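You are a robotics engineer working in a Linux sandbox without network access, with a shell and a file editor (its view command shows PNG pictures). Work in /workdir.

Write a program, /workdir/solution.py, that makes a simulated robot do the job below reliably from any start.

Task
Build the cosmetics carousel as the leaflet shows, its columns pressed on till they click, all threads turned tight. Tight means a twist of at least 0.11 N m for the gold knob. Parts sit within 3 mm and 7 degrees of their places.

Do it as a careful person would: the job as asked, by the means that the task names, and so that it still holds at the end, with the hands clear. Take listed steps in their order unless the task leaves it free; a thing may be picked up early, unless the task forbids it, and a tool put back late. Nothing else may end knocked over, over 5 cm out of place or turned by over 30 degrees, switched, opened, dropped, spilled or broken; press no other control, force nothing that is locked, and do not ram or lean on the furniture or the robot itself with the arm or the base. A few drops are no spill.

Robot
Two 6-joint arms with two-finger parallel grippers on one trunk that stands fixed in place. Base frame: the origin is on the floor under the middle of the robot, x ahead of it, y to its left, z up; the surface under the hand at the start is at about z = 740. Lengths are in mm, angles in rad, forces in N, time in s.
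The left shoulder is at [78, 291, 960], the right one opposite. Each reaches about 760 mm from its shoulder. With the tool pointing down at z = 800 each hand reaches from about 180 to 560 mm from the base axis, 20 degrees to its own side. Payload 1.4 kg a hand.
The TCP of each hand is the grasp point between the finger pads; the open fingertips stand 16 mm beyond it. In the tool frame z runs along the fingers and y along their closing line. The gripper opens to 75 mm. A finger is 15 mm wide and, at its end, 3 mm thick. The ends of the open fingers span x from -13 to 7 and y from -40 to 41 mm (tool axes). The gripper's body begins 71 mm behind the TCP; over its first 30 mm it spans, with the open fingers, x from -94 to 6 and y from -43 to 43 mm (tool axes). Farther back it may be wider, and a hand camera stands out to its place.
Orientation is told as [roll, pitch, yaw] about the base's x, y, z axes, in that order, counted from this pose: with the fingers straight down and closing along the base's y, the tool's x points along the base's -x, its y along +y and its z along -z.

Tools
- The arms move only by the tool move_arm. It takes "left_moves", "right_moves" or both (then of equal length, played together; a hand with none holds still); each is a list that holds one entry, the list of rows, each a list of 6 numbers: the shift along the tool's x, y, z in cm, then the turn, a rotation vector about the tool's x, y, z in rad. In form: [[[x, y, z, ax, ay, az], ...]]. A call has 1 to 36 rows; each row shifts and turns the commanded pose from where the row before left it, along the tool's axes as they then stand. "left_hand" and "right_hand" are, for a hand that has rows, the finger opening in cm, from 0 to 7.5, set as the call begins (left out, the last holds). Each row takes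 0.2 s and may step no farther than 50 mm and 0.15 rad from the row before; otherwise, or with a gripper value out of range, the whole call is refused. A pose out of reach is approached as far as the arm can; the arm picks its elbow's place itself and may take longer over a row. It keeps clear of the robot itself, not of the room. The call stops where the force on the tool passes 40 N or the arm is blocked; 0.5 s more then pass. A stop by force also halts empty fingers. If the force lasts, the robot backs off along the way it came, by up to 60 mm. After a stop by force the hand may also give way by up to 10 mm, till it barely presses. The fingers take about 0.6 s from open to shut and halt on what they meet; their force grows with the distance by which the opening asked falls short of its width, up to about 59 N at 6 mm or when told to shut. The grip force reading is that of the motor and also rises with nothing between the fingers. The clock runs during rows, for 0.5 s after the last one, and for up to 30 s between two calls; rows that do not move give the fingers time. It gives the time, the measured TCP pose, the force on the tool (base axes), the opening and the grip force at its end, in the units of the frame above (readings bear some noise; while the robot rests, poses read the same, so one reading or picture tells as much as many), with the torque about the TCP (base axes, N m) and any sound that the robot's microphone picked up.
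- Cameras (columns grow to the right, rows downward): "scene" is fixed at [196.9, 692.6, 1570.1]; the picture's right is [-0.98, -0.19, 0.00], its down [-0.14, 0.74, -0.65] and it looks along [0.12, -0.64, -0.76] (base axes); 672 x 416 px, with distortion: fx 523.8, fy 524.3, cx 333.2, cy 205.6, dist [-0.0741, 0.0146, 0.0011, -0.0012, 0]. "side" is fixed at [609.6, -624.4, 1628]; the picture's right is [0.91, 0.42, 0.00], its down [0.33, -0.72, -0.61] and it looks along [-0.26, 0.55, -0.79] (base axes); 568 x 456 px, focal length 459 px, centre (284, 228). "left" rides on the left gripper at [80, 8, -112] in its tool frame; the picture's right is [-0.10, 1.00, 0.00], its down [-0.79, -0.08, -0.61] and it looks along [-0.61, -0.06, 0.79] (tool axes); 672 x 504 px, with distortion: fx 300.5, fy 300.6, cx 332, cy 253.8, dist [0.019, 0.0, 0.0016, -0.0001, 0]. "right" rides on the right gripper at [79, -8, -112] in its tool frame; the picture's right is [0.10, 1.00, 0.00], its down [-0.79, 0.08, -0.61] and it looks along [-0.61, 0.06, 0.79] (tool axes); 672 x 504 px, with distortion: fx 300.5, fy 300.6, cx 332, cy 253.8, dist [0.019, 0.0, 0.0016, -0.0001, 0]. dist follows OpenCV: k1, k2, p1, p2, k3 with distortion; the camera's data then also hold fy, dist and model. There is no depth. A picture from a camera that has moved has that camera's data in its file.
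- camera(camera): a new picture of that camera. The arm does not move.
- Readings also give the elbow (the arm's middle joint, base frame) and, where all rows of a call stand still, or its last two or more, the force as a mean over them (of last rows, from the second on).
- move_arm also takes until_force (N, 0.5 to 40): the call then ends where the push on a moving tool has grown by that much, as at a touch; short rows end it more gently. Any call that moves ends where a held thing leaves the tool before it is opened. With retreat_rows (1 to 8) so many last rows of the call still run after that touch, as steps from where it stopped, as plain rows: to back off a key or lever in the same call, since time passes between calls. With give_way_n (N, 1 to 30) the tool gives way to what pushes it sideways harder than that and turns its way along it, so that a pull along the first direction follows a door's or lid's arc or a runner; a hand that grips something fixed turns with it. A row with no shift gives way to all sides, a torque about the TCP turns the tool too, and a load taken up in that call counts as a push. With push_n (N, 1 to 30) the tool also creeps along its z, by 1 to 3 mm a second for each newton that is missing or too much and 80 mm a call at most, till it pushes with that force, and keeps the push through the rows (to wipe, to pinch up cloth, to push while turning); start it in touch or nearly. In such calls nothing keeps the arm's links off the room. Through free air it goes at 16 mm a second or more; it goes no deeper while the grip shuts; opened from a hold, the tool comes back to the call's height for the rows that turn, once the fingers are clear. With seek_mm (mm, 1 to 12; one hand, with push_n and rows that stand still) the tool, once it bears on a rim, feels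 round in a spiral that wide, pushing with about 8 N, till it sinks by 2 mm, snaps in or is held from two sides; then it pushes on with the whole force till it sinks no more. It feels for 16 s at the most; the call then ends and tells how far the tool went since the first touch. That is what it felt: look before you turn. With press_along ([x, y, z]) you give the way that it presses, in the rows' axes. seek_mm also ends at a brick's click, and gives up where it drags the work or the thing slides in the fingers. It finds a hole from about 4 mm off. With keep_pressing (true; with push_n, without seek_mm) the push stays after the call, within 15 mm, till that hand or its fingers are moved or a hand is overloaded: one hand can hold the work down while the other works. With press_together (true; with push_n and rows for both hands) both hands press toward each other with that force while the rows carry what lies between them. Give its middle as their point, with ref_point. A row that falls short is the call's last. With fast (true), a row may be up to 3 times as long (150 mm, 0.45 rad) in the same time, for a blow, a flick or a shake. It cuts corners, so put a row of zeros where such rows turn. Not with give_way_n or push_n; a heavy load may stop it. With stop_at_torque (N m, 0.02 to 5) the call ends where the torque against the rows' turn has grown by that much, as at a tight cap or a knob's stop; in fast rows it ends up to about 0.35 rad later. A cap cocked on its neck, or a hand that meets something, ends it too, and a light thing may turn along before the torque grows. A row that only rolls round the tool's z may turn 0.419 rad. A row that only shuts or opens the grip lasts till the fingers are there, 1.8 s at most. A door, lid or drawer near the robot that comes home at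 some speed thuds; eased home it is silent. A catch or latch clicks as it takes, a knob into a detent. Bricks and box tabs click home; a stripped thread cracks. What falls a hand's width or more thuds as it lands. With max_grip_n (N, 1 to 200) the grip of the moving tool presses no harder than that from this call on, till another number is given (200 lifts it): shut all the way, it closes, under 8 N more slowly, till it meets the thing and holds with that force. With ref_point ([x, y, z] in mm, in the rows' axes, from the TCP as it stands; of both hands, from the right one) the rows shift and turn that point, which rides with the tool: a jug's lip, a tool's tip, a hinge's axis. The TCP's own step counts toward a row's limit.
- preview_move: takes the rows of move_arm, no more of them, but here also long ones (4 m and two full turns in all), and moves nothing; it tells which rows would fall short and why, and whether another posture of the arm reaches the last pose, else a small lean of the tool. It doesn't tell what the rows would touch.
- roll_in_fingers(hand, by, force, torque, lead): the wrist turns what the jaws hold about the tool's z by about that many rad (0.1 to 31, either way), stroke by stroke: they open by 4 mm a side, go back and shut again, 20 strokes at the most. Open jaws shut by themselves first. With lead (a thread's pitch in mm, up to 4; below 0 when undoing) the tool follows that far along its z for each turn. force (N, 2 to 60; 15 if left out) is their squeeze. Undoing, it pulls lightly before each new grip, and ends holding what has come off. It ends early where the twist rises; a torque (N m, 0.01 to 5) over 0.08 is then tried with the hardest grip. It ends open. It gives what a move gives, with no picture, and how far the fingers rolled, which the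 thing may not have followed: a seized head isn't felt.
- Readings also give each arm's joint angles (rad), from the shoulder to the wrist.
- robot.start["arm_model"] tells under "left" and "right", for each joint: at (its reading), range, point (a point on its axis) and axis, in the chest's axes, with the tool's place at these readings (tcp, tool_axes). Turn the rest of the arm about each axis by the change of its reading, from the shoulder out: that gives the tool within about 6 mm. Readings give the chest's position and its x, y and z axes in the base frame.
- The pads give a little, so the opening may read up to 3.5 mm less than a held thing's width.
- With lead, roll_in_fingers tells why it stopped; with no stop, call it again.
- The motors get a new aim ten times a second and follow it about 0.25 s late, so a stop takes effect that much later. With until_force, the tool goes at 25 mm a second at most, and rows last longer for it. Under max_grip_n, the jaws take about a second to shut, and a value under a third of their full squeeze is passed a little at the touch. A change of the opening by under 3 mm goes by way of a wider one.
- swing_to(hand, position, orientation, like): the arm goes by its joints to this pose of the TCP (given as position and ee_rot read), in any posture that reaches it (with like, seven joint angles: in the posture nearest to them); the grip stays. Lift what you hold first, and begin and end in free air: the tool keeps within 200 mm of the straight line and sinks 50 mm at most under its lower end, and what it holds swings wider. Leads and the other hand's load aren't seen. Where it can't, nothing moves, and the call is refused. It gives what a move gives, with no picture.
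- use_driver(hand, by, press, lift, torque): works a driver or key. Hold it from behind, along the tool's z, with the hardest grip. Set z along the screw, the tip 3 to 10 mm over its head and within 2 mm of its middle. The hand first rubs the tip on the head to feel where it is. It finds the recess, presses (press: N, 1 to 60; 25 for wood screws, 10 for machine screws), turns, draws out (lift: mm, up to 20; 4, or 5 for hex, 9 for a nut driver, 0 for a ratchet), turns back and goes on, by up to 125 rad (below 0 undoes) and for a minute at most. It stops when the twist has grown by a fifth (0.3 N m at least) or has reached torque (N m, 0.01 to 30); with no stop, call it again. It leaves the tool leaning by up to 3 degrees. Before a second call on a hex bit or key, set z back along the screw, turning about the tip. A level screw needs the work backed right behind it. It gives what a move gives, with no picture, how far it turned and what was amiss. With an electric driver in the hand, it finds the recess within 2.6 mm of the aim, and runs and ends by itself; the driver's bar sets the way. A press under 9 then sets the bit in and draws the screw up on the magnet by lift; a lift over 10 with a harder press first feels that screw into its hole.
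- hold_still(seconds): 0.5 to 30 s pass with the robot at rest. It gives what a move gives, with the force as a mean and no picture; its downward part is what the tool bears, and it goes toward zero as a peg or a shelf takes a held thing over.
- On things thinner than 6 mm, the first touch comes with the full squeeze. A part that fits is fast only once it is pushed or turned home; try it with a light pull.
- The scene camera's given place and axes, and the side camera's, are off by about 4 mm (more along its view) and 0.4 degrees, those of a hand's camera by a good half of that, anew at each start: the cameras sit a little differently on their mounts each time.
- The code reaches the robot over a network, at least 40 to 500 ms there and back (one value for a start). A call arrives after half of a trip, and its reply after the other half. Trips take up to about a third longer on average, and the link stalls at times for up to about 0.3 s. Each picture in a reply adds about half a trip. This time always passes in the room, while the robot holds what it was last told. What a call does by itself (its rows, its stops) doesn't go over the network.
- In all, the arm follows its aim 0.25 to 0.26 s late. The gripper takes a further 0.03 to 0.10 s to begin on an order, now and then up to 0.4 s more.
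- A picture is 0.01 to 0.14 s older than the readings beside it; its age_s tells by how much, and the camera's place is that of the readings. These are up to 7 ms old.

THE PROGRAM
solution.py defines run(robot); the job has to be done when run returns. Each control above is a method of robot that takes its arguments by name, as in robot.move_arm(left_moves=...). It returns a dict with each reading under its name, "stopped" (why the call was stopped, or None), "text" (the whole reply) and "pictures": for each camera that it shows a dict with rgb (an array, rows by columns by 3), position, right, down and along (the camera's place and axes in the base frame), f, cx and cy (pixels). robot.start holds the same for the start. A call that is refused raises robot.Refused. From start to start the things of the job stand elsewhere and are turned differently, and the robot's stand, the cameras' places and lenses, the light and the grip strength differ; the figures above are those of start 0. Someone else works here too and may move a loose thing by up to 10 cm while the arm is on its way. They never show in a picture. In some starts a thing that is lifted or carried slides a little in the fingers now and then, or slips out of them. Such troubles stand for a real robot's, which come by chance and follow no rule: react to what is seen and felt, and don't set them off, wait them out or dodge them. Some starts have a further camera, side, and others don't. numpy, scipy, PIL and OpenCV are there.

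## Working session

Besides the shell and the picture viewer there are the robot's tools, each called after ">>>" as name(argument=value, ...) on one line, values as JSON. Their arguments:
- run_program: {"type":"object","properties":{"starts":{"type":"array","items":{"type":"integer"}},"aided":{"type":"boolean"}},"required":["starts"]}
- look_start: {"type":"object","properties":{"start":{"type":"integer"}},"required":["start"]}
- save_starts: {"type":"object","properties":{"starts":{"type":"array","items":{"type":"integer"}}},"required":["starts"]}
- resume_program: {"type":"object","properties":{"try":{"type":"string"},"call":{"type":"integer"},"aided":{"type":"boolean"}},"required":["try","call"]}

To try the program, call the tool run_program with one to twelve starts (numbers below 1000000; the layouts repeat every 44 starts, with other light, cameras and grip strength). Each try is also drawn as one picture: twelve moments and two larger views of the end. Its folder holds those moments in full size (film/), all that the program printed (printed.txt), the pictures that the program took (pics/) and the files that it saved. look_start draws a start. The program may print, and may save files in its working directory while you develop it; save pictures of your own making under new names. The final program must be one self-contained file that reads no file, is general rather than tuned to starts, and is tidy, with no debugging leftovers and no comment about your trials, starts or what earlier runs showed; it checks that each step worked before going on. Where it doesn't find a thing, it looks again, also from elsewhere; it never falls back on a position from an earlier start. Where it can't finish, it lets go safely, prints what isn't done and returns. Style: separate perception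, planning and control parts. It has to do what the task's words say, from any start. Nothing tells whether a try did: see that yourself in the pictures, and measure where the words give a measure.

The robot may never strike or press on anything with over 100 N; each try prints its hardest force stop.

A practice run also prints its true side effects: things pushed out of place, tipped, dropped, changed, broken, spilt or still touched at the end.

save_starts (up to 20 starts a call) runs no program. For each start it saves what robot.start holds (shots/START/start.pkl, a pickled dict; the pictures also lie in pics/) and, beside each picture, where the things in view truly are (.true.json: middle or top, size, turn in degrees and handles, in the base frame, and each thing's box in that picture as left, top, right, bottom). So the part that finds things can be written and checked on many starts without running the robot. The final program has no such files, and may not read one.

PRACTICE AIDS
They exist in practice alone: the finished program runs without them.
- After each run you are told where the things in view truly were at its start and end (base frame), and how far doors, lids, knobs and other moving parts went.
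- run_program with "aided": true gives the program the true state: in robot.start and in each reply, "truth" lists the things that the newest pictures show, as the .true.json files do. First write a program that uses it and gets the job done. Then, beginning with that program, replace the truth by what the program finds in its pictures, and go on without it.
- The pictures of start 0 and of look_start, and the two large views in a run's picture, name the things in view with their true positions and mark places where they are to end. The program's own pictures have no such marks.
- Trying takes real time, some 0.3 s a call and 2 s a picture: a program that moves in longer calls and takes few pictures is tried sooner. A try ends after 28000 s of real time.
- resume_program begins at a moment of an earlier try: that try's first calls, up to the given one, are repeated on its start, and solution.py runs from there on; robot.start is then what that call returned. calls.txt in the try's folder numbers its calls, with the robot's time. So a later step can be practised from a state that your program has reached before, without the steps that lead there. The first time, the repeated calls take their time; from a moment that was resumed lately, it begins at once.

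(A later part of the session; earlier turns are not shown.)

```bash
cd /workdir; sed -n 1,350p dev/src/d_perception.py
```

```text
# ======================================================================================
# Perception
# ======================================================================================

# Colours as log(red / green) and log(blue / green) with their spreads, and the range of the
# brightness as a log ratio to the mat's.
COLOURS = {
    "green": (-0.19, -0.12, 0.08, 0.07, -1.5, 1.0),
    "pink": (0.44, 0.02, 0.2, 0.12, -1.2, 2.0),
    "bamboo": (0.2, -0.45, 0.14, 0.19, -1.0, 2.0),
    "gold": (0.14, -0.72, 0.22, 0.36, -1.5, 2.5),
    "white": (0.03, -0.065, 0.08, 0.05, 0.15, 2.5),
    "grey": (-0.01, 0.005, 0.07, 0.06, -0.35, 0.4),
    "black": (-0.01, -0.02, 0.08, 0.07, -3.0, -0.1),
}
WARM = ("pink", "bamboo", "pink bamboo", "gold")
FAINT = ("grey", "black", "gold")  # colours whose outlines are hard to place
FINGER_HULLS = (
    [(6, -1, 12.5), (6, 2, 11), (-7, -1, 12), (-7, 2, 11), (6.4, -1, -16), (6.4, 6.5, -16), (-30, 0, -16)],
    [(6.4, -1, -16), (6.4, 6.5, -16), (-30, 0, -16), (6.6, 22, -54), (7, 0, -66), (7, 24, -66), (-70, 0, -66)])
HAND_ROW = 362  # the gripper's body fills the hand camera's picture from this row down
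SLIDE = np.array([2, 0.5, 2, 0.015, 0.05, 0.015])  # how a thing tends to move between the fingers
CELL = 3.0
FLOOR = np.stack(np.meshgrid(np.arange(120, 840, CELL), np.arange(-690, 570, CELL), 0.0, indexing="ij"), -1)[:, :, 0]


def camera_pose(picture):
    pose = shift(picture["position"])
    axes = np.transpose([picture["right"], picture["down"], picture["along"]])
    pose[:3, :3] = Rotation.from_matrix(axes).as_matrix()
    return pose


def sample(image, pixels, interpolation=cv2.INTER_LINEAR):
    """The image's values at an array of pixels; zero outside it."""
    flat = pixels.reshape(-1, pixels.shape[-2], 2).astype(np.float32)
    return cv2.remap(image, flat, None, interpolation).reshape(pixels.shape[:-1] + image.shape[2:])


class View:
    """A hand camera's picture, and the posture in which it was taken."""

    def __init__(self, picture, arm, linkage):
        self.side, self.q, self.slack = arm.side, arm.q, arm.slack
        self.focal = np.array([picture["f"], picture.get("fy", picture["f"])])
        self.centre = np.array([picture["cx"], picture["cy"]])
        self.distortion = picture.get("dist", np.zeros(5))
        self.rgb = cv2.GaussianBlur(picture["rgb"].astype(np.float32), (0, 0), 0.7)
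        self.locate(linkage)
        self.open = np.ones(self.rgb.shape[:2], np.float32)
        self.open[HAND_ROW:] = 0
        tool = linkage.tool(self.q, self.slack)
        for side, hull in itertools.product((1, -1), FINGER_HULLS):
            self.cover(self.open, placed(tool, (np.array(hull) + [0, arm.gap / 2, 0]) * [1, side, 1]))
        self.beside_fingers = cv2.erode(self.open, np.ones((9, 9)), borderValue=0)
        self.open = self.beside_fingers.copy()
        self.balance_colours()

    def locate(self, linkage):
        self.pose = linkage.camera(self.q, self.slack)
        self.eye = origin(self.pose)

    def balance_colours(self):
        """Takes the grey gripper as the measure of the colour cast, the mat as that of the light."""
        grey = self.rgb[HAND_ROW + 30:HAND_ROW + 110, 230:440].mean(axis=(0, 1))
        red, green, blue = cv2.split(cv2.log(cv2.GaussianBlur(self.rgb, (0, 0), 0.7) * (grey.mean() / grey) + 3))
        self.tints = np.dstack([red - green, blue - green, (red + green + blue) / 3])
        mat = (red - green < -0.12) & (blue - green < -0.05)
        self.tints[..., 2] -= np.median(self.tints[mat, 2]) if mat.sum() > 2000 else np.log(60)

    def colour(self, names, pixels):
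        """How much each of the pixels looks like any of the named colours, from 0 to 1."""
        redness, blueness, brightness = np.moveaxis(sample(self.tints, pixels), -1, 0)
        misses = [((redness - red) / red_spread) ** 2 + ((blueness - blue) / blue_spread) ** 2
                  + ((brightness - np.clip(brightness, dark, light)) / 0.15) ** 2
                  for red, blue, red_spread, blue_spread, dark, light in map(COLOURS.get, names.split())]
        return 1 / (1 + (np.min(misses, axis=0) / 1.6) ** 3)

    def project(self, points):
        local = (points - self.eye) @ self.pose[:3, :3]
        depth = np.maximum(local[..., 2], 1.0)
        x, y = np.clip(local[..., 0] / depth, -4, 4), np.clip(local[..., 1] / depth, -4, 4)
        k1, k2, p1, p2 = self.distortion[:4]
        r = x * x + y * y
        swell = 1 + k1 * r + k2 * r * r
        return np.stack([x * swell + 2 * p1 * x * y + p2 * (r + 2 * x * x),
                         y * swell + 2 * p2 * x * y + p1 * (r + 2 * y * y)], axis=-1) * self.focal + self.centre

    def cover(self, mask, points):
        cv2.fillConvexPoly(mask, cv2.convexHull(np.round(self.project(points)).astype(np.int32)), 0)

    def leave_out(self, centres, radii):
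        """Takes balls out of the open part of the picture."""
        depths = (centres - self.eye) @ self.pose[:3, 2]
        for pixel, radius, depth in zip(self.project(centres), radii, depths):
            if depth > 2 * radius:
                cv2.circle(self.open, np.round(pixel).astype(int), int(self.focal[0] * (radius + 3) / depth), 0, -1)

    def shows(self, points, bodies):
        """Which points lie in the open part of the picture with none of the bodies before them."""
        shown = sample(self.open, self.project(points)) > 0.99
        middle = points.mean(axis=0)
        ray, spread = self.eye - middle, norm(points - middle).max()
        for shape, pose in bodies:
            away = placed(pose, [shape.centre])[0] - middle
            aside = norm(away - np.clip(away @ ray / (ray @ ray), 0, 1) * ray)
            if shown.any() and aside < shape.size + spread:
                local = placed(inverse(pose), np.r_[[self.eye], points[shown]])
                shown[shown] = ~shape.hides(local[0], local[1:])
        return shown

    def tinted(self, shape, pose, bodies):
        """Whether the picture has a body's colour where it should show that body."""
        points = placed(pose, shape.inside)
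        shown = self.shows(points, bodies)
        return self.colour(shape.colour, self.project(points)) @ shown >= 0.2 * shown.sum()

    def visible_edges(self, shape, pose, bodies):
        """The edge samples that this view shows, and their share of all that face it."""
        edges = shape.edges
        eye = placed(inverse(pose), [self.eye])[0]
        toward = unit(eye - edges[:, :3])
        first, second = np.sum(toward * edges[:, 6:9], axis=1), np.sum(toward * edges[:, 9:12], axis=1)
        crease = (np.minimum(first, second) > 0) & (np.sum(edges[:, 6:9] * edges[:, 9:12], axis=1) < 0.5)
        end_on = np.abs(np.sum(toward * edges[:, 3:6], axis=1)) > 0.97
        sliver = (np.maximum(first, second) < 0.12) & (np.minimum(first, second) < -0.7)
        edges = edges[((first * second < 0) | crease) & ~end_on & ~sliver]
        edges = edges[~shape.hides(eye, edges[:, :3])]
        shown = edges[self.shows(placed(pose, edges[:, :3]), bodies)] if len(edges) else edges
        return shown, shown[:, 12].sum() / (edges[:, 12].sum() + 1e-9)

    def edge_profiles(self, edges, pose, offsets, colour):
        """How strong an edge the picture shows at each offset across each sample, and by how many
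        pixels a twist of the body moves the sample across itself."""
        points, rotation = placed(pose, edges[:, :3]), pose[:3, :3]
        pixels = self.project(points)
        slopes = (self.project(points + 0.01 * np.eye(3)[:, None]) - pixels) / 0.01
        along = unit(np.einsum("ni,inp->np", edges[:, 3:6] @ rotation.T, slopes))
        across = along[:, ::-1] * [1, -1]
        gain = np.einsum("np,inp->ni", across, slopes)
        outward = np.where(np.sum(gain * (edges[:, 9:12] @ rotation.T), axis=1) < 0, -1, 1)[:, None]
        across, gain = across * outward, gain * outward
        stations = np.r_[offsets[0] - 0.5, offsets, offsets[-1] + 0.5]
        line = pixels[:, None] + stations[:, None] * across[:, None]
        values = sum(sample(self.rgb, line + step * along[:, None], cv2.INTER_CUBIC) for step in (-1, 0, 1))
        values = np.maximum(values / 3, 0)
        red, green, blue = np.moveaxis(values[:, 2:] - values[:, :-2], -1, 0)
        light = (red + green + blue) / 3
        strength = np.sqrt(light ** 2 + 1.5 * (red - green) ** 2 + 0.7 * (blue - green) ** 2)
        strength *= np.where(edges[:, 13:] * light > 0, 0.2, 1)
        strength /= cv2.blur(values.mean(axis=2), (21, 1))[:, 1:-1] + 20
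        if colour == "gold":
            yellow = np.log((values[..., 0] + values[..., 1]) / 2 + 12) - np.log(values[..., 2] + 12)
            strength = np.where(edges[:, 13:], strength, 0.5 * np.abs(yellow[:, 2:] - yellow[:, :-2]) + 0.1 * strength)
        return strength * sample(self.open, line[:, 1:-1]), np.c_[gain, np.cross(points - origin(pose), gain)]


class Fit:
    """Fits a shape's edges to one or more views, from a guess of its pose and that guess's covariance.

    Afterwards, pose is the best pose, support the share of the visible edges that were found there,
    and shown the share of the edges that are visible. The pictures alone say that rows times the
    twist from the guess equals values, with noise of size one.
    """

    def __init__(self, shape, guess, covariance, views, bodies):
        self.shape, self.guess, self.views, self.bodies = shape, guess, views, bodies
        self.covariance = covariance + np.diag(np.repeat([1e-4, 1e-8], 3))
        self.twist, self.pose, self.support, self.spread = np.zeros(6), guess, 0.0, 0.0
        if self.choose_edges():
            self.search()
            if self.choose_edges():
                for reach in (3.0, 2.0, 1.5):
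                    self.refine(reach)

    def choose_edges(self):
        seen = [(view, *view.visible_edges(self.shape, self.pose, self.bodies)) for view in self.views]
        seen = [sight for sight in seen if len(sight[1]) >= 10]
        self.seen = [(view, edges) for view, edges, _ in seen]
        self.shown = max((share for _, _, share in seen), default=0.0)
        self.weights = np.concatenate([edges[:, 12] for _, edges in self.seen] or [[]])
        return bool(self.seen)

    def profiles(self, reach):
        offsets = np.arange(-reach, reach + 0.1, 0.5)
        strengths, gains = zip(*(view.edge_profiles(edges, self.pose, offsets, self.shape.colour)
                                 for view, edges in self.seen))
        return offsets, np.vstack(strengths), np.vstack(gains)

    def search(self):
        """Tries random twists, ever nearer to the best so far, against blurred edge profiles."""
        root = np.linalg.cholesky(self.covariance)
        spread = self.spread = np.percentile(norm(self.profiles(0.5)[2] @ root), 85)
        if spread < 0.9:
            return
        offsets, strength, gain = self.profiles(min(45, np.ceil(3 * spread + 2)))
        strength = np.tanh(strength / 0.07).astype(np.float32)
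        strength[:, [0, -1]] = 0
        random, best, scale = np.random.default_rng(0), np.zeros((1, 6)), 1.1
        while scale * spread > 0.5:
            blurred = cv2.GaussianBlur(strength, (0, 1), max(0.5, 0.5 * scale * spread))
            tries = np.r_[best, best[random.integers(len(best), size=500)] + scale * random.normal(size=(500, 6))]
            columns = np.clip(np.rint(2 * (tries @ (gain @ root).T - offsets[0])), 0, len(offsets) - 1).astype(int)
            score = blurred[np.arange(len(gain)), columns] @ self.weights / self.weights.sum()
            best, scale = tries[np.argsort(0.002 * norm(tries) ** 2 - score)[:12]], 0.6 * scale
        self.twist = root @ best[0]
        self.pose = twisted(self.guess, self.twist)

    def refine(self, reach):
        """Moves the pose to the edges that lie within reach pixels, giving outliers little say."""
        offsets, strength, gain = self.profiles(reach + 0.5)
        inner = strength[:, 1:-1]
        peaks = inner * (inner >= strength[:, :-2]) * (inner > strength[:, 2:])
        best = np.argmax(peaks * np.exp(-0.85 * (offsets[1:-1] / reach) ** 2), axis=1)
        before, peak, after = (strength[np.arange(len(best)), best + i] for i in range(3))
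        found = np.clip((peak - 0.012) / 0.03, 0, 1) * (peaks.max(axis=1) > 0)
        between = np.clip(0.25 * (before - after) / np.minimum(before - 2 * peak + after, -1e-9), -0.5, 0.5)
        target = offsets[best + 1] + between + gain @ self.twist
        noise = np.hypot(0.22, 0.1 * norm(gain[:, :3]))
        prior = np.linalg.inv(self.covariance)
        for _ in range(5):
            miss = target - gain @ self.twist
            say = np.sqrt(self.weights * found / (1 + (3 * miss / reach) ** 2)) / noise
            rows, values = gain * say[:, None], target * say
            self.twist = np.linalg.solve(rows.T @ rows + prior, rows.T @ values)
        basis, self.rows = np.linalg.qr(rows)
        self.values = basis.T @ values
        self.pose = twisted(self.guess, self.twist)
        self.support = np.average(np.sqrt(found) / (1 + (miss / (2.6 * noise)) ** 4), weights=self.weights)


def colour_share(views, colour, points, masks):
    """How much each point has the colour in the views that show it; 0 if none does."""
    total, count = 0.0, 0.3
    for view, mask in zip(views, masks):
        pixels = view.project(points)
        shown = sample(mask, pixels)
        total, count = total + shown * view.colour(colour, pixels), count + shown
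    return total / count


def find_mat(views):
    """The mat as a body, or None."""
    green = colour_share(views, "green", FLOOR + MAT_TOP * UP, [view.open for view in views])
    mask = cv2.morphologyEx((green > 0.45).astype(np.uint8), cv2.MORPH_OPEN, np.ones((4, 4)))
    if mask.sum() < 1000:
        return None
    patches = cv2.connectedComponents(cv2.dilate(mask, np.ones((9, 9))))[1] * mask
    points = FLOOR[patches == np.bincount(patches[patches > 0]).argmax()]
    yaw = wrapped(np.radians(cv2.minAreaRect(points[:, :2].astype(np.float32))[2]), QUARTER)
    points = placed(turn(Z, -yaw), points)
    low, high = points.min(axis=0), points.max(axis=0)
    return Shape().box(*(high - low)[:2] / 2 + 1, 0, MAT_TOP).done(), turn(Z, yaw) @ shift((low + high) / 2)


def blobs(kind, views, masks, mat):
    """The places on and round the mat that look most like a blob of the kind's size and colour."""
    height, inner, outer = kind.blob
    share = colour_share(views, kind.shape.colour, FLOOR + (MAT_TOP + height) * UP, masks)
    off_mat = mat[0].distance(placed(inverse(mat[1]), FLOOR + TABLE_TOP * UP))
    steps = np.arange(-int(outer / CELL) - 3, int(outer / CELL) + 4) * CELL
    radius = np.hypot(*np.meshgrid(steps, steps))
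    disc, ring = radius <= inner, (radius >= outer) & (radius < outer + 3 * CELL)
    score = cv2.filter2D(share, -1, disc / disc.sum() - 0.7 * ring / ring.sum())
    score *= np.interp(off_mat, [10, 60, 150, 200], [1, 0.35, 0.3, 0])
    least = max(0.07, 0.45 * score.max())
    for _ in range(4):
        cell = np.unravel_index(score.argmax(), score.shape)
        if score[cell] < least:
            return
        yield FLOOR[cell]
        score[norm(FLOOR - FLOOR[cell]) < max(25, 0.6 * inner)] = 0


def hub_turned(kind, pose, views, bodies):
    """The pose of a round part, turned so that its square hub lies on the strongest edges."""
    hub = Shape(kind.shape.colour).join(kind.shape, np.eye(4))
    hub.edges = hub.edges[norm(hub.edges[:, :2]) < 18]

    def strength(turned):
        total, weight = 0.0, 1e-9
        for view in views:
            edges = view.visible_edges(hub, turned, bodies)[0]
            if len(edges):
                profiles = view.edge_profiles(edges, turned, np.array([-0.5, 0, 0.5]), hub.colour)[0]
                total += np.tanh(profiles.max(axis=1) / 0.07) @ edges[:, 12]
                weight += edges[:, 12].sum()
        return total / weight

    return max(pose @ turn(Z, np.radians(np.arange(-45, 45, 45 if kind is PLATE else 3))), key=strength)


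def stem_turned(pose, views):
    """The knob's pose, turned about its head toward the dark hole in its stem if the views show one."""
    head = KNOB.hold[0] * UP
    poses = shift(placed(pose, [head])[0]) @ resting(range(0, 360, 4), range(90, 181, 4)) @ shift(-head)
    points = placed(poses, np.r_[[0.5 * UP], 5.4 * turn(Z, np.arange(8) * np.pi / 4)[:, :3, 0]])
    darkness, count = 0.0, 1.0
    for view in views:
        facing = np.sum(unit(origin(poses) - view.eye) * poses[:, :3, 2], axis=1) > 0.5
        brightness = sample(view.tints[..., 2], view.project(points))
        darkness += facing * np.clip(brightness[:, 1:].min(axis=1) - brightness[:, 0], -0.3, 0.6)
        count += facing
    darkness /= count
    return poses[darkness.argmax()] if darkness.max() > 0.2 else pose


def detect(kind, views, bodies, mat):
    """Searches the views for a part of this kind that is none of the known bodies; gives its Fit."""
    shape = kind.shape
    masks = [view.open.copy() for view in views]
    alike = WARM if shape.colour in WARM else (shape.colour,)
    for (view, mask), (other, pose) in itertools.product(zip(views, masks), bodies):
        for hull in other.hulls(-2) if other.colour in alike else ():
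            view.cover(mask, placed(pose, hull))
    best, best_score = None, 0.0
    for spot in blobs(kind, views, masks, mat):
        probe = spot + (MAT_TOP + kind.blob[0]) * UP + kind.blob[1] * turn(Z, np.arange(6))[:, :3, 0]
        showing = [view for view in views if view.shows(probe, bodies).mean() > 0.6]
        showing = sorted(showing, key=lambda view: norm(view.eye - probe[0]))[:5]
        if not showing:
            continue
        shown_masks = [masks[views.index(view)] for view in showing]
        steps = np.linspace(-1, 1, 9) * min(24, 0.6 * shape.size)
        places = spot + np.transpose(grid(steps, steps, [TABLE_TOP, MAT_TOP] if shape.size < 50 else [MAT_TOP]))
        guesses = shift(places) @ grounded(shape, kind.rests)[:, None]
        inside = shape.inside[np.random.default_rng(0).permutation(len(shape.inside))[:40]]
        share = colour_share(showing, shape.colour, placed(guesses, inside), shown_masks).mean(axis=-1)
        share -= 0.0005 * norm(places[:, :2] - spot[:2])
        likeliest = np.argsort(-share.max(axis=1))[:8 if shape.size > 50 else 14]
        for rest in {0, *likeliest}:
            if share[rest].max() < max(0.25, 0.75 * share.max()):
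                continue
            guess = guesses[rest, share[rest].argmax()]
            tip = min(0.13, 4.5 / shape.size)
            spread = lever(placed(guess, [shape.centre])[0], origin(guess)) * [4, 4, 4, tip, tip, 0.13]
            fit = Fit(shape, guess, spread @ spread.T, showing, bodies)
            fit = Fit(shape, fit.pose, spread @ spread.T / 4, showing, bodies)
            points = placed(fit.pose, shape.inside)
            coloured = colour_share(showing, shape.colour, points, shown_masks).mean()
            free = all(other.distance(placed(inverse(pose), points)).min() > -3 for other, pose in bodies)
            free &= len(views) == 1 or TABLE_TOP - 8 < lowest(shape, fit.pose) < MAT_TOP + 20
            score = fit.support + 0.5 * coloured
            if free and fit.support > 0.5 and fit.shown > 0.6 and coloured > 0.3 and score > best_score:
                best, best_score = fit, score
        if best and best.support > 0.65:
            break
    return best
```

```bash
cd /workdir; sed -n 351,700p dev/src/d_perception.py
```

```text
@dataclass(eq=False)
class Thing:
    """A part in the room. Its pose is in the base frame, or in the tool's axes while it is held."""
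    kind: Kind
    state: slice  # its place in the scene's covariance
    pose: np.ndarray = None
    holder: str = None
    base: "Thing" = None  # what it sits on
    seat: np.ndarray = None  # where it belongs on that
    seen: bool = False  # whether the newest picture showed it
    misses: int = 0  # how many pictures in a row should have shown it and did not

    @property
    def shape(self):
        return self.kind.shape

    @property
    def lost(self):
        return self.pose is None or self.misses >= 2

    @property
    def seated(self):
        place = self.base.pose @ self.seat
        miss = twist_between(place, turned_like(self.pose, place, self.kind.period if self.base.kind.period else 0))
        return norm(miss[:3]) < 3 and norm(miss[3:]) < np.radians(7)


class Belief:
    """The arms' errors and all things' poses, with one Kalman filter over all of it."""

    def __init__(self, arms, pictures):
        self.arms, self.things = arms, []
        self.linkages, self.states, self.postures = {}, {}, {}
        count = len(ERROR_MEAN)
        for i, (side, arm) in enumerate(arms.items()):
            mount = inverse(arm.nominal.tool(arm.q)) @ camera_pose(pictures[side])
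            self.linkages[side] = Linkage(side, mount, ERROR_MEAN)
            self.states[side], self.postures[side] = slice(i * count, (i + 1) * count), arm.q
        self.covariance = np.diag(np.tile(ERROR_SPREAD, 2) ** 2)

    def add(self, kind, base=None, seat=None):
        size = len(self.covariance)
        self.covariance = np.pad(self.covariance, (0, 6))
        self.things.append(Thing(kind, slice(size, size + 6), base=base, seat=seat))
        return self.things[-1]

    def drift(self, side, q):
        """What was learnt of an arm's drift fades as the arm moves to another posture."""
        moved = np.maximum(np.abs(q - self.postures[side]) - 0.001, 0)
        if moved.any():
            keep = np.exp(-moved / 0.15 - norm(moved) / 0.8)
            drift = np.arange(len(self.covariance))[self.states[side]][DRIFT]
            self.covariance[drift] *= keep[:, None]
            self.covariance[:, drift] *= keep
            self.covariance[drift, drift] += (1 - keep ** 2) * ERROR_SPREAD[DRIFT] ** 2
            change = np.zeros(len(ERROR_MEAN))
            change[DRIFT] = (keep - 1) * self.linkages[side].errors[DRIFT]
            self.linkages[side], self.postures[side] = self.linkages[side].corrected(change), q

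    def tool(self, side):
        """Where the tool truly is."""
        arm = self.arms[side]
        self.drift(side, arm.q)
        return self.linkages[side].tool(arm.q, arm.slack)

    def pose(self, thing):
        return self.tool(thing.holder) @ thing.pose if thing.holder else thing.pose

    def held(self, side):
        return next((thing for thing in self.things if thing.holder == side), None)

    def stack(self, thing):
        """The thing and all that sits on it."""
        return [thing] + [upper for rider in self.things if rider.base is thing for upper in self.stack(rider)]

    def bodies(self, but=()):
        known = [thing for thing in self.things if thing.pose is not None and thing not in but]
        return [(thing.shape, self.pose(thing)) for thing in known] + [(PLATFORM, np.eye(4))]

    def put(self, thing, pose, spread):
        """Forgets a thing's past and takes a new pose for it and its stack. That pose is as uncertain
        as spread says, and as the thing that it sits on."""
        thing.pose, thing.misses = pose, 0
        follow = lever(origin(thing.base.pose), origin(pose)) if thing.base else np.zeros((6, 6))
        source = (thing.base or thing).state
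        self.covariance[thing.state] = follow @ self.covariance[source]
        self.covariance[:, thing.state] = self.covariance[:, source] @ follow.T
        self.loosen([thing], spread)
        for rider in self.things:
            if rider.base is thing:
                self.put(rider, pose @ rider.seat, [0.6, 0.5, 0.3, 0.03, 0.01, 0.01])

    def loosen(self, things, spread):
        """Allows that the things have moved as one body, by a twist of this spread about the first
        one's origin, or about the fingertips that hold it."""
        centre = PAD if things[0].holder else origin(things[0].pose)
        motion = np.zeros((len(self.covariance), 6))
        for thing in things:
            motion[thing.state] = lever(centre, origin(thing.pose)) * spread
        self.covariance += motion @ motion.T

    def spin(self, things, angle):
        """Takes in that the things have turned about the first one's axis."""
        centre = origin(things[0].pose)
        for thing in things:
            thing.pose = spun(thing.pose, centre, angle)
        self.loosen(things, [1, 1, 0.1, 0.003, 0.003, 0.03])

    def surprise(self, rows, values):
        return values @ np.linalg.solve(rows @ self.covariance @ rows.T + np.eye(len(rows)), values)

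    def learn(self, rows, values):
        """Takes in that rows times the belief's error equals values, with noise of size one."""
        cross = self.covariance @ rows.T
        gain = cross @ np.linalg.inv(rows @ cross + np.eye(len(rows)))
        change = gain @ values
        self.covariance -= gain @ cross.T
        self.covariance = (self.covariance + self.covariance.T) / 2
        for side, state in self.states.items():
            self.linkages[side] = self.linkages[side].corrected(change[state])
        for thing in self.things:
            if thing.pose is not None:
                thing.pose = twisted(thing.pose, change[thing.state])

    def level(self, thing):
        """Takes in that a thing stands flat on the mat or the table, if the pictures agree. They tell the
        shiny knob's lean only roughly."""
        rows = np.zeros((3, len(self.covariance)))
        rows[:, thing.state][:, 2:5] = np.diag([1 / 0.2, 1 / 0.002, 1 / 0.002])
        tip = np.cross(thing.pose[:3, 2], UP)[:2] / 0.002
        options = [np.r_[(top - thing.pose[2, 3]) / 0.2, tip] for top in (MAT_TOP, TABLE_TOP)]
        values = min(options, key=norm) if thing.shape.size < 56 else options[0]
        if lean_of(thing.pose) < 0.25 and (thing.kind is KNOB or self.surprise(rows, values) < 16):
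            self.learn(rows, values)

    def slopes(self, side, q, slack):
        """Map the belief's error to the twists of an arm's camera and of its tool."""
        self.drift(side, q)
        linkage = self.linkages[side]
        variants = [linkage] + [linkage.corrected(step) for step in 1e-5 * np.eye(len(ERROR_MEAN))]
        tools = np.array([variant.tool(q, slack) for variant in variants])
        cameras = tools @ twisted(linkage.mount, [variant.errors[MOUNT] for variant in variants])
        slopes = np.zeros((2, 6, len(self.covariance)))
        slopes[:, :, self.states[side]] = [twist_between(p[0], p[1:]).T / 1e-5 for p in (cameras, tools)]
        return slopes


class Scene(Belief):
    """Keeps the belief up to date from the hand cameras' pictures."""

    def __init__(self, arms, pictures):
        super().__init__(arms, pictures)
        self.mat = self.camera_slopes = None
        self.tool_slopes = {}

    def view(self, side, picture):
        view, other = View(picture, self.arms[side], self.linkages[side]), self.arms[OTHER[side]]
        view.leave_out(*robot_balls(self.linkages[other.side], other.q, other.gap))
        return view

    def focus(self, view):
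        """Prepares to measure in a view."""
        self.camera_slopes, self.tool_slopes[view.side] = self.slopes(view.side, view.q, view.slack)
        for side, arm in self.arms.items():
            if side != view.side and self.held(side):
                self.tool_slopes[side] = self.slopes(side, arm.q, arm.slack)[1]
        view.locate(self.linkages[view.side])

    def apparent(self, view, thing):
        """Maps the belief's error to the twist by which the thing seems off in this view."""
        at = origin(self.pose(thing))
        rows = -lever(view.eye, at) @ self.camera_slopes
        rows[:, thing.state] = np.eye(6)
        if thing.holder:
            tool = self.tool(thing.holder)
            rows += lever(origin(tool), at) @ self.tool_slopes[thing.holder]
            rows[:, thing.state] = axes_of(tool)
        return rows

    def track(self, view, thing, guess=None, tolerance=1):
        """Measures a thing near where it is believed or guessed to be. Gives the Fit, and learns
        from it if it is good and agrees with the belief."""
        apparent, believed = self.apparent(view, thing), self.pose(thing)
        doubt = np.diag(np.repeat([0.4, 0.004], 3) ** 2)
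        if guess is None:
            guess, doubt = believed, doubt + 2 * apparent @ self.covariance @ apparent.T
        bodies = self.bodies(but=[thing])
        fit = Fit(thing.shape, guess, doubt, [view], bodies)
        tolerance *= 2 if thing.shape.colour in FAINT else 1
        thing.seen = False
        least_support, least_shown = (0.5, 0.2) if fit.spread < 5 else (0.62, 0.3)
        if fit.support > least_support and fit.shown > least_shown and view.tinted(thing.shape, fit.pose, bodies):
            rows, values = fit.rows @ apparent, fit.values + fit.rows @ twist_between(believed, guess)
            thing.seen = self.surprise(rows / tolerance, values / tolerance) < 30
            if thing.seen:
                self.learn(rows / tolerance, values / tolerance)
                view.locate(self.linkages[view.side])
        return fit

    def follow_spin(self, view):
        """Finds out whether the carousel has spun on its foot, which its round edges don't tell."""
        tray = next(thing for thing in self.things if thing.kind is LARGE_TRAY)
        if not tray.base:
            return False
        carousel, shape = self.stack(tray), self.stack_shape(tray)
        tangent = unit(np.cross(UP, shape.edges[:, :3]))
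        shape.edges = shape.edges[(np.abs(np.sum(tangent * shape.edges[:, 3:6], axis=1)) < 0.99)
                                  & (np.sum(shape.edges[:, 6:9] * shape.edges[:, 9:12], axis=1) < 0.5)]
        doubt, bodies = np.diag([1, 1, 1, 0.005, 0.005, 0.06]) ** 2, self.bodies(but=carousel)
        unspun = Fit(shape, tray.pose, doubt, [view], bodies)
        if unspun.shown < 0.3 or unspun.support > 0.55:
            return False
        fits = [Fit(shape, pose, doubt, [view], bodies) for pose in tray.pose @ turn(Z, np.radians(range(-40, 41, 10)))]
        best = max(fits, key=lambda fit: fit.support)
        if best.support < max(0.55, unspun.support + 0.15):
            return False
        self.spin(carousel, yaw_of(inverse(tray.pose) @ best.pose))
        return True

    def follow_slide(self, view, thing):
        """Looks for a held thing in the poses into which it could have slid between the fingers."""
        tool, bodies = self.tool(thing.holder), self.bodies(but=[thing])
        sink, swing = grid([0, 6, 12], 0.15 * np.arange(-5, 6))
        slides = shift(PAD - np.outer(sink, unit(tool[2, :3] * [1, 0, 1]))) @ turn(Y, swing) @ shift(-PAD)
        spread = axes_of(tool) @ lever(PAD, origin(thing.pose)) * [3, 1, 3, 0.02, 0.08, 0.02]
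        fits = [Fit(thing.shape, pose, spread @ spread.T, [view], bodies) for pose in tool @ slides @ thing.pose]
        fits = [fit for fit in fits if fit.support > 0.65 and fit.shown > 0.3 and view.tinted(thing.shape, fit.pose, bodies)]
        if fits:
            self.put(thing, inverse(tool) @ max(fits, key=lambda fit: fit.support).pose, SLIDE)
            self.track(view, thing)

    def observe(self, view):
        """Measures all that a new view shows, allowing more leeway where a thing is not found at once."""
        self.focus(view)
        things = [thing for thing in self.things if thing.pose is not None]
        distance = {thing: norm(origin(self.pose(thing)) - view.eye) for thing in things}
        things.sort(key=lambda thing: distance[thing] / thing.shape.size)
        for thing in things:
            self.loosen([thing], np.repeat([0.06, 0.06 / thing.shape.size], 3))
        shown = {thing: self.track(view, thing).shown for thing in things}
        if self.follow_spin(view):
            shown = {thing: self.track(view, thing).shown for thing in things}
        for thing in things:
            plain = shown[thing] > (0.2 if thing.holder else 0.5) and distance[thing] < 250 + 3 * thing.shape.size
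            for leeway in (0.6, 2, 5):
                if plain and not thing.seen:
                    before = self.covariance.copy()
                    tipping = leeway if thing.holder or thing.base else 0.6
                    self.loosen(self.stack(thing), [leeway, leeway, tipping, 0.02 * tipping, 0.03 * tipping, 0.03 * leeway])
                    self.track(view, thing)
                    if not thing.seen:
                        self.covariance = before
            if plain and thing.holder and not thing.seen:
                self.follow_slide(view, thing)
            thing.misses = 0 if thing.seen else thing.misses + plain

    def find_fingers(self, side, picture):
        """Learns how the camera sits on the hand from where the picture shows the fingers."""
        view = self.view(side, picture)
        view.open[:HAND_ROW] = 1
        self.focus(view)
        tool = self.tool(side)
        apparent = self.tool_slopes[side] - lever(view.eye, origin(tool)) @ self.camera_slopes
        fit = Fit(fingers_shape(self.arms[side].gap), tool, 2 * apparent @ self.covariance @ apparent.T, [view], [])
        if fit.support > 0.6 and self.surprise(fit.rows @ apparent, fit.values) < 30:
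            self.learn(fit.rows @ apparent, fit.values)

    def calibrate(self, views):
        """Finds the arms' larger errors from the large parts, each found anew in every view. What is
        kept serves only as a starting point: the belief is left as uncertain as before."""
        prior = self.covariance.copy()
        marks = [thing for thing in self.things if thing.kind in (FOOT, LARGE_TRAY, MEDIUM_TRAY, PLATE)]
        sightings = []
        for view in views:
            view.locate(self.linkages[view.side])
            fits = [(thing, detect(thing.kind, [view], self.bodies(), self.mat)) for thing in marks]
            sightings.append([(thing, inverse(view.pose) @ fit.pose) for thing, fit in fits
                              if fit and fit.support > 0.66])
        for tolerance in (8, 2):
            unplaced = list(marks)
            for view, sighted in zip(views, sightings):
                for thing, relative in sighted:
                    self.focus(view)
                    pose = view.pose @ relative
                    if thing in unplaced:
                        unplaced.remove(thing)
                        flat = shift([*pose[:2, 3], MAT_TOP]) @ turn(Z, yaw_of(pose))
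                        self.put(thing, flat, [50, 50, 0.3 * tolerance, 0.01, 0.01, 0.3])
                    period = thing.kind.period / (2 if thing.kind is PLATE else 1)
                    self.track(view, thing, turned_like(pose, thing.pose, period), tolerance)
            self.covariance = prior.copy()
        for thing in marks:
            thing.pose = None

    def measure(self, things, views, tolerance):
        """Measures things in earlier views, which also tells where those were taken from."""
        for view in views:
            self.focus(view)
            for thing in things:
                self.track(view, thing, tolerance=tolerance)

    def search(self, things, views):
        """Looks for things, each with its stack, all over the views; measures and gives those that it finds."""
        found = []
        self.measure([thing for thing in self.things if not thing.lost and not thing.holder], views, 2)
        for thing in things:
            bodies = self.bodies(but=self.stack(thing) + [other for other in self.things if other.lost])
            fit = detect(self.stack_kind(thing), views, bodies, self.mat)
            if fit:
                pose = stem_turned(fit.pose, fit.views) if thing.kind is KNOB else fit.pose
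                if thing.kind in (PLATE, SMALL_TRAY):
                    pose = hub_turned(thing.kind, pose, fit.views, bodies)
                self.put(thing, pose, np.repeat([2, min(0.1, 2 / thing.shape.size)], 3))
                found.append(thing)
        self.measure(found, views, 1.5)
        for thing in found:
            self.level(thing)
        return found

    def stack_shape(self, thing):
        shape = Shape(thing.shape.colour).join(thing.shape, np.eye(4))
        for rider in self.things:
            if rider.base is thing:
                shape.join(self.stack_shape(rider), rider.seat)
        return shape.done()

    def stack_kind(self, thing):
        """How a thing looks with its stack. The large tray hides the foot."""
        kind = replace(thing.kind, shape=self.stack_shape(thing))
        for rider in self.things:
            if rider.base is thing and rider.kind is LARGE_TRAY:
                kind.shape.colour, kind.rests = rider.shape.colour, resting(AROUND)
                kind.blob = np.add(rider.kind.blob, [rider.seat[2, 3], 0, 0])
        return kind
```

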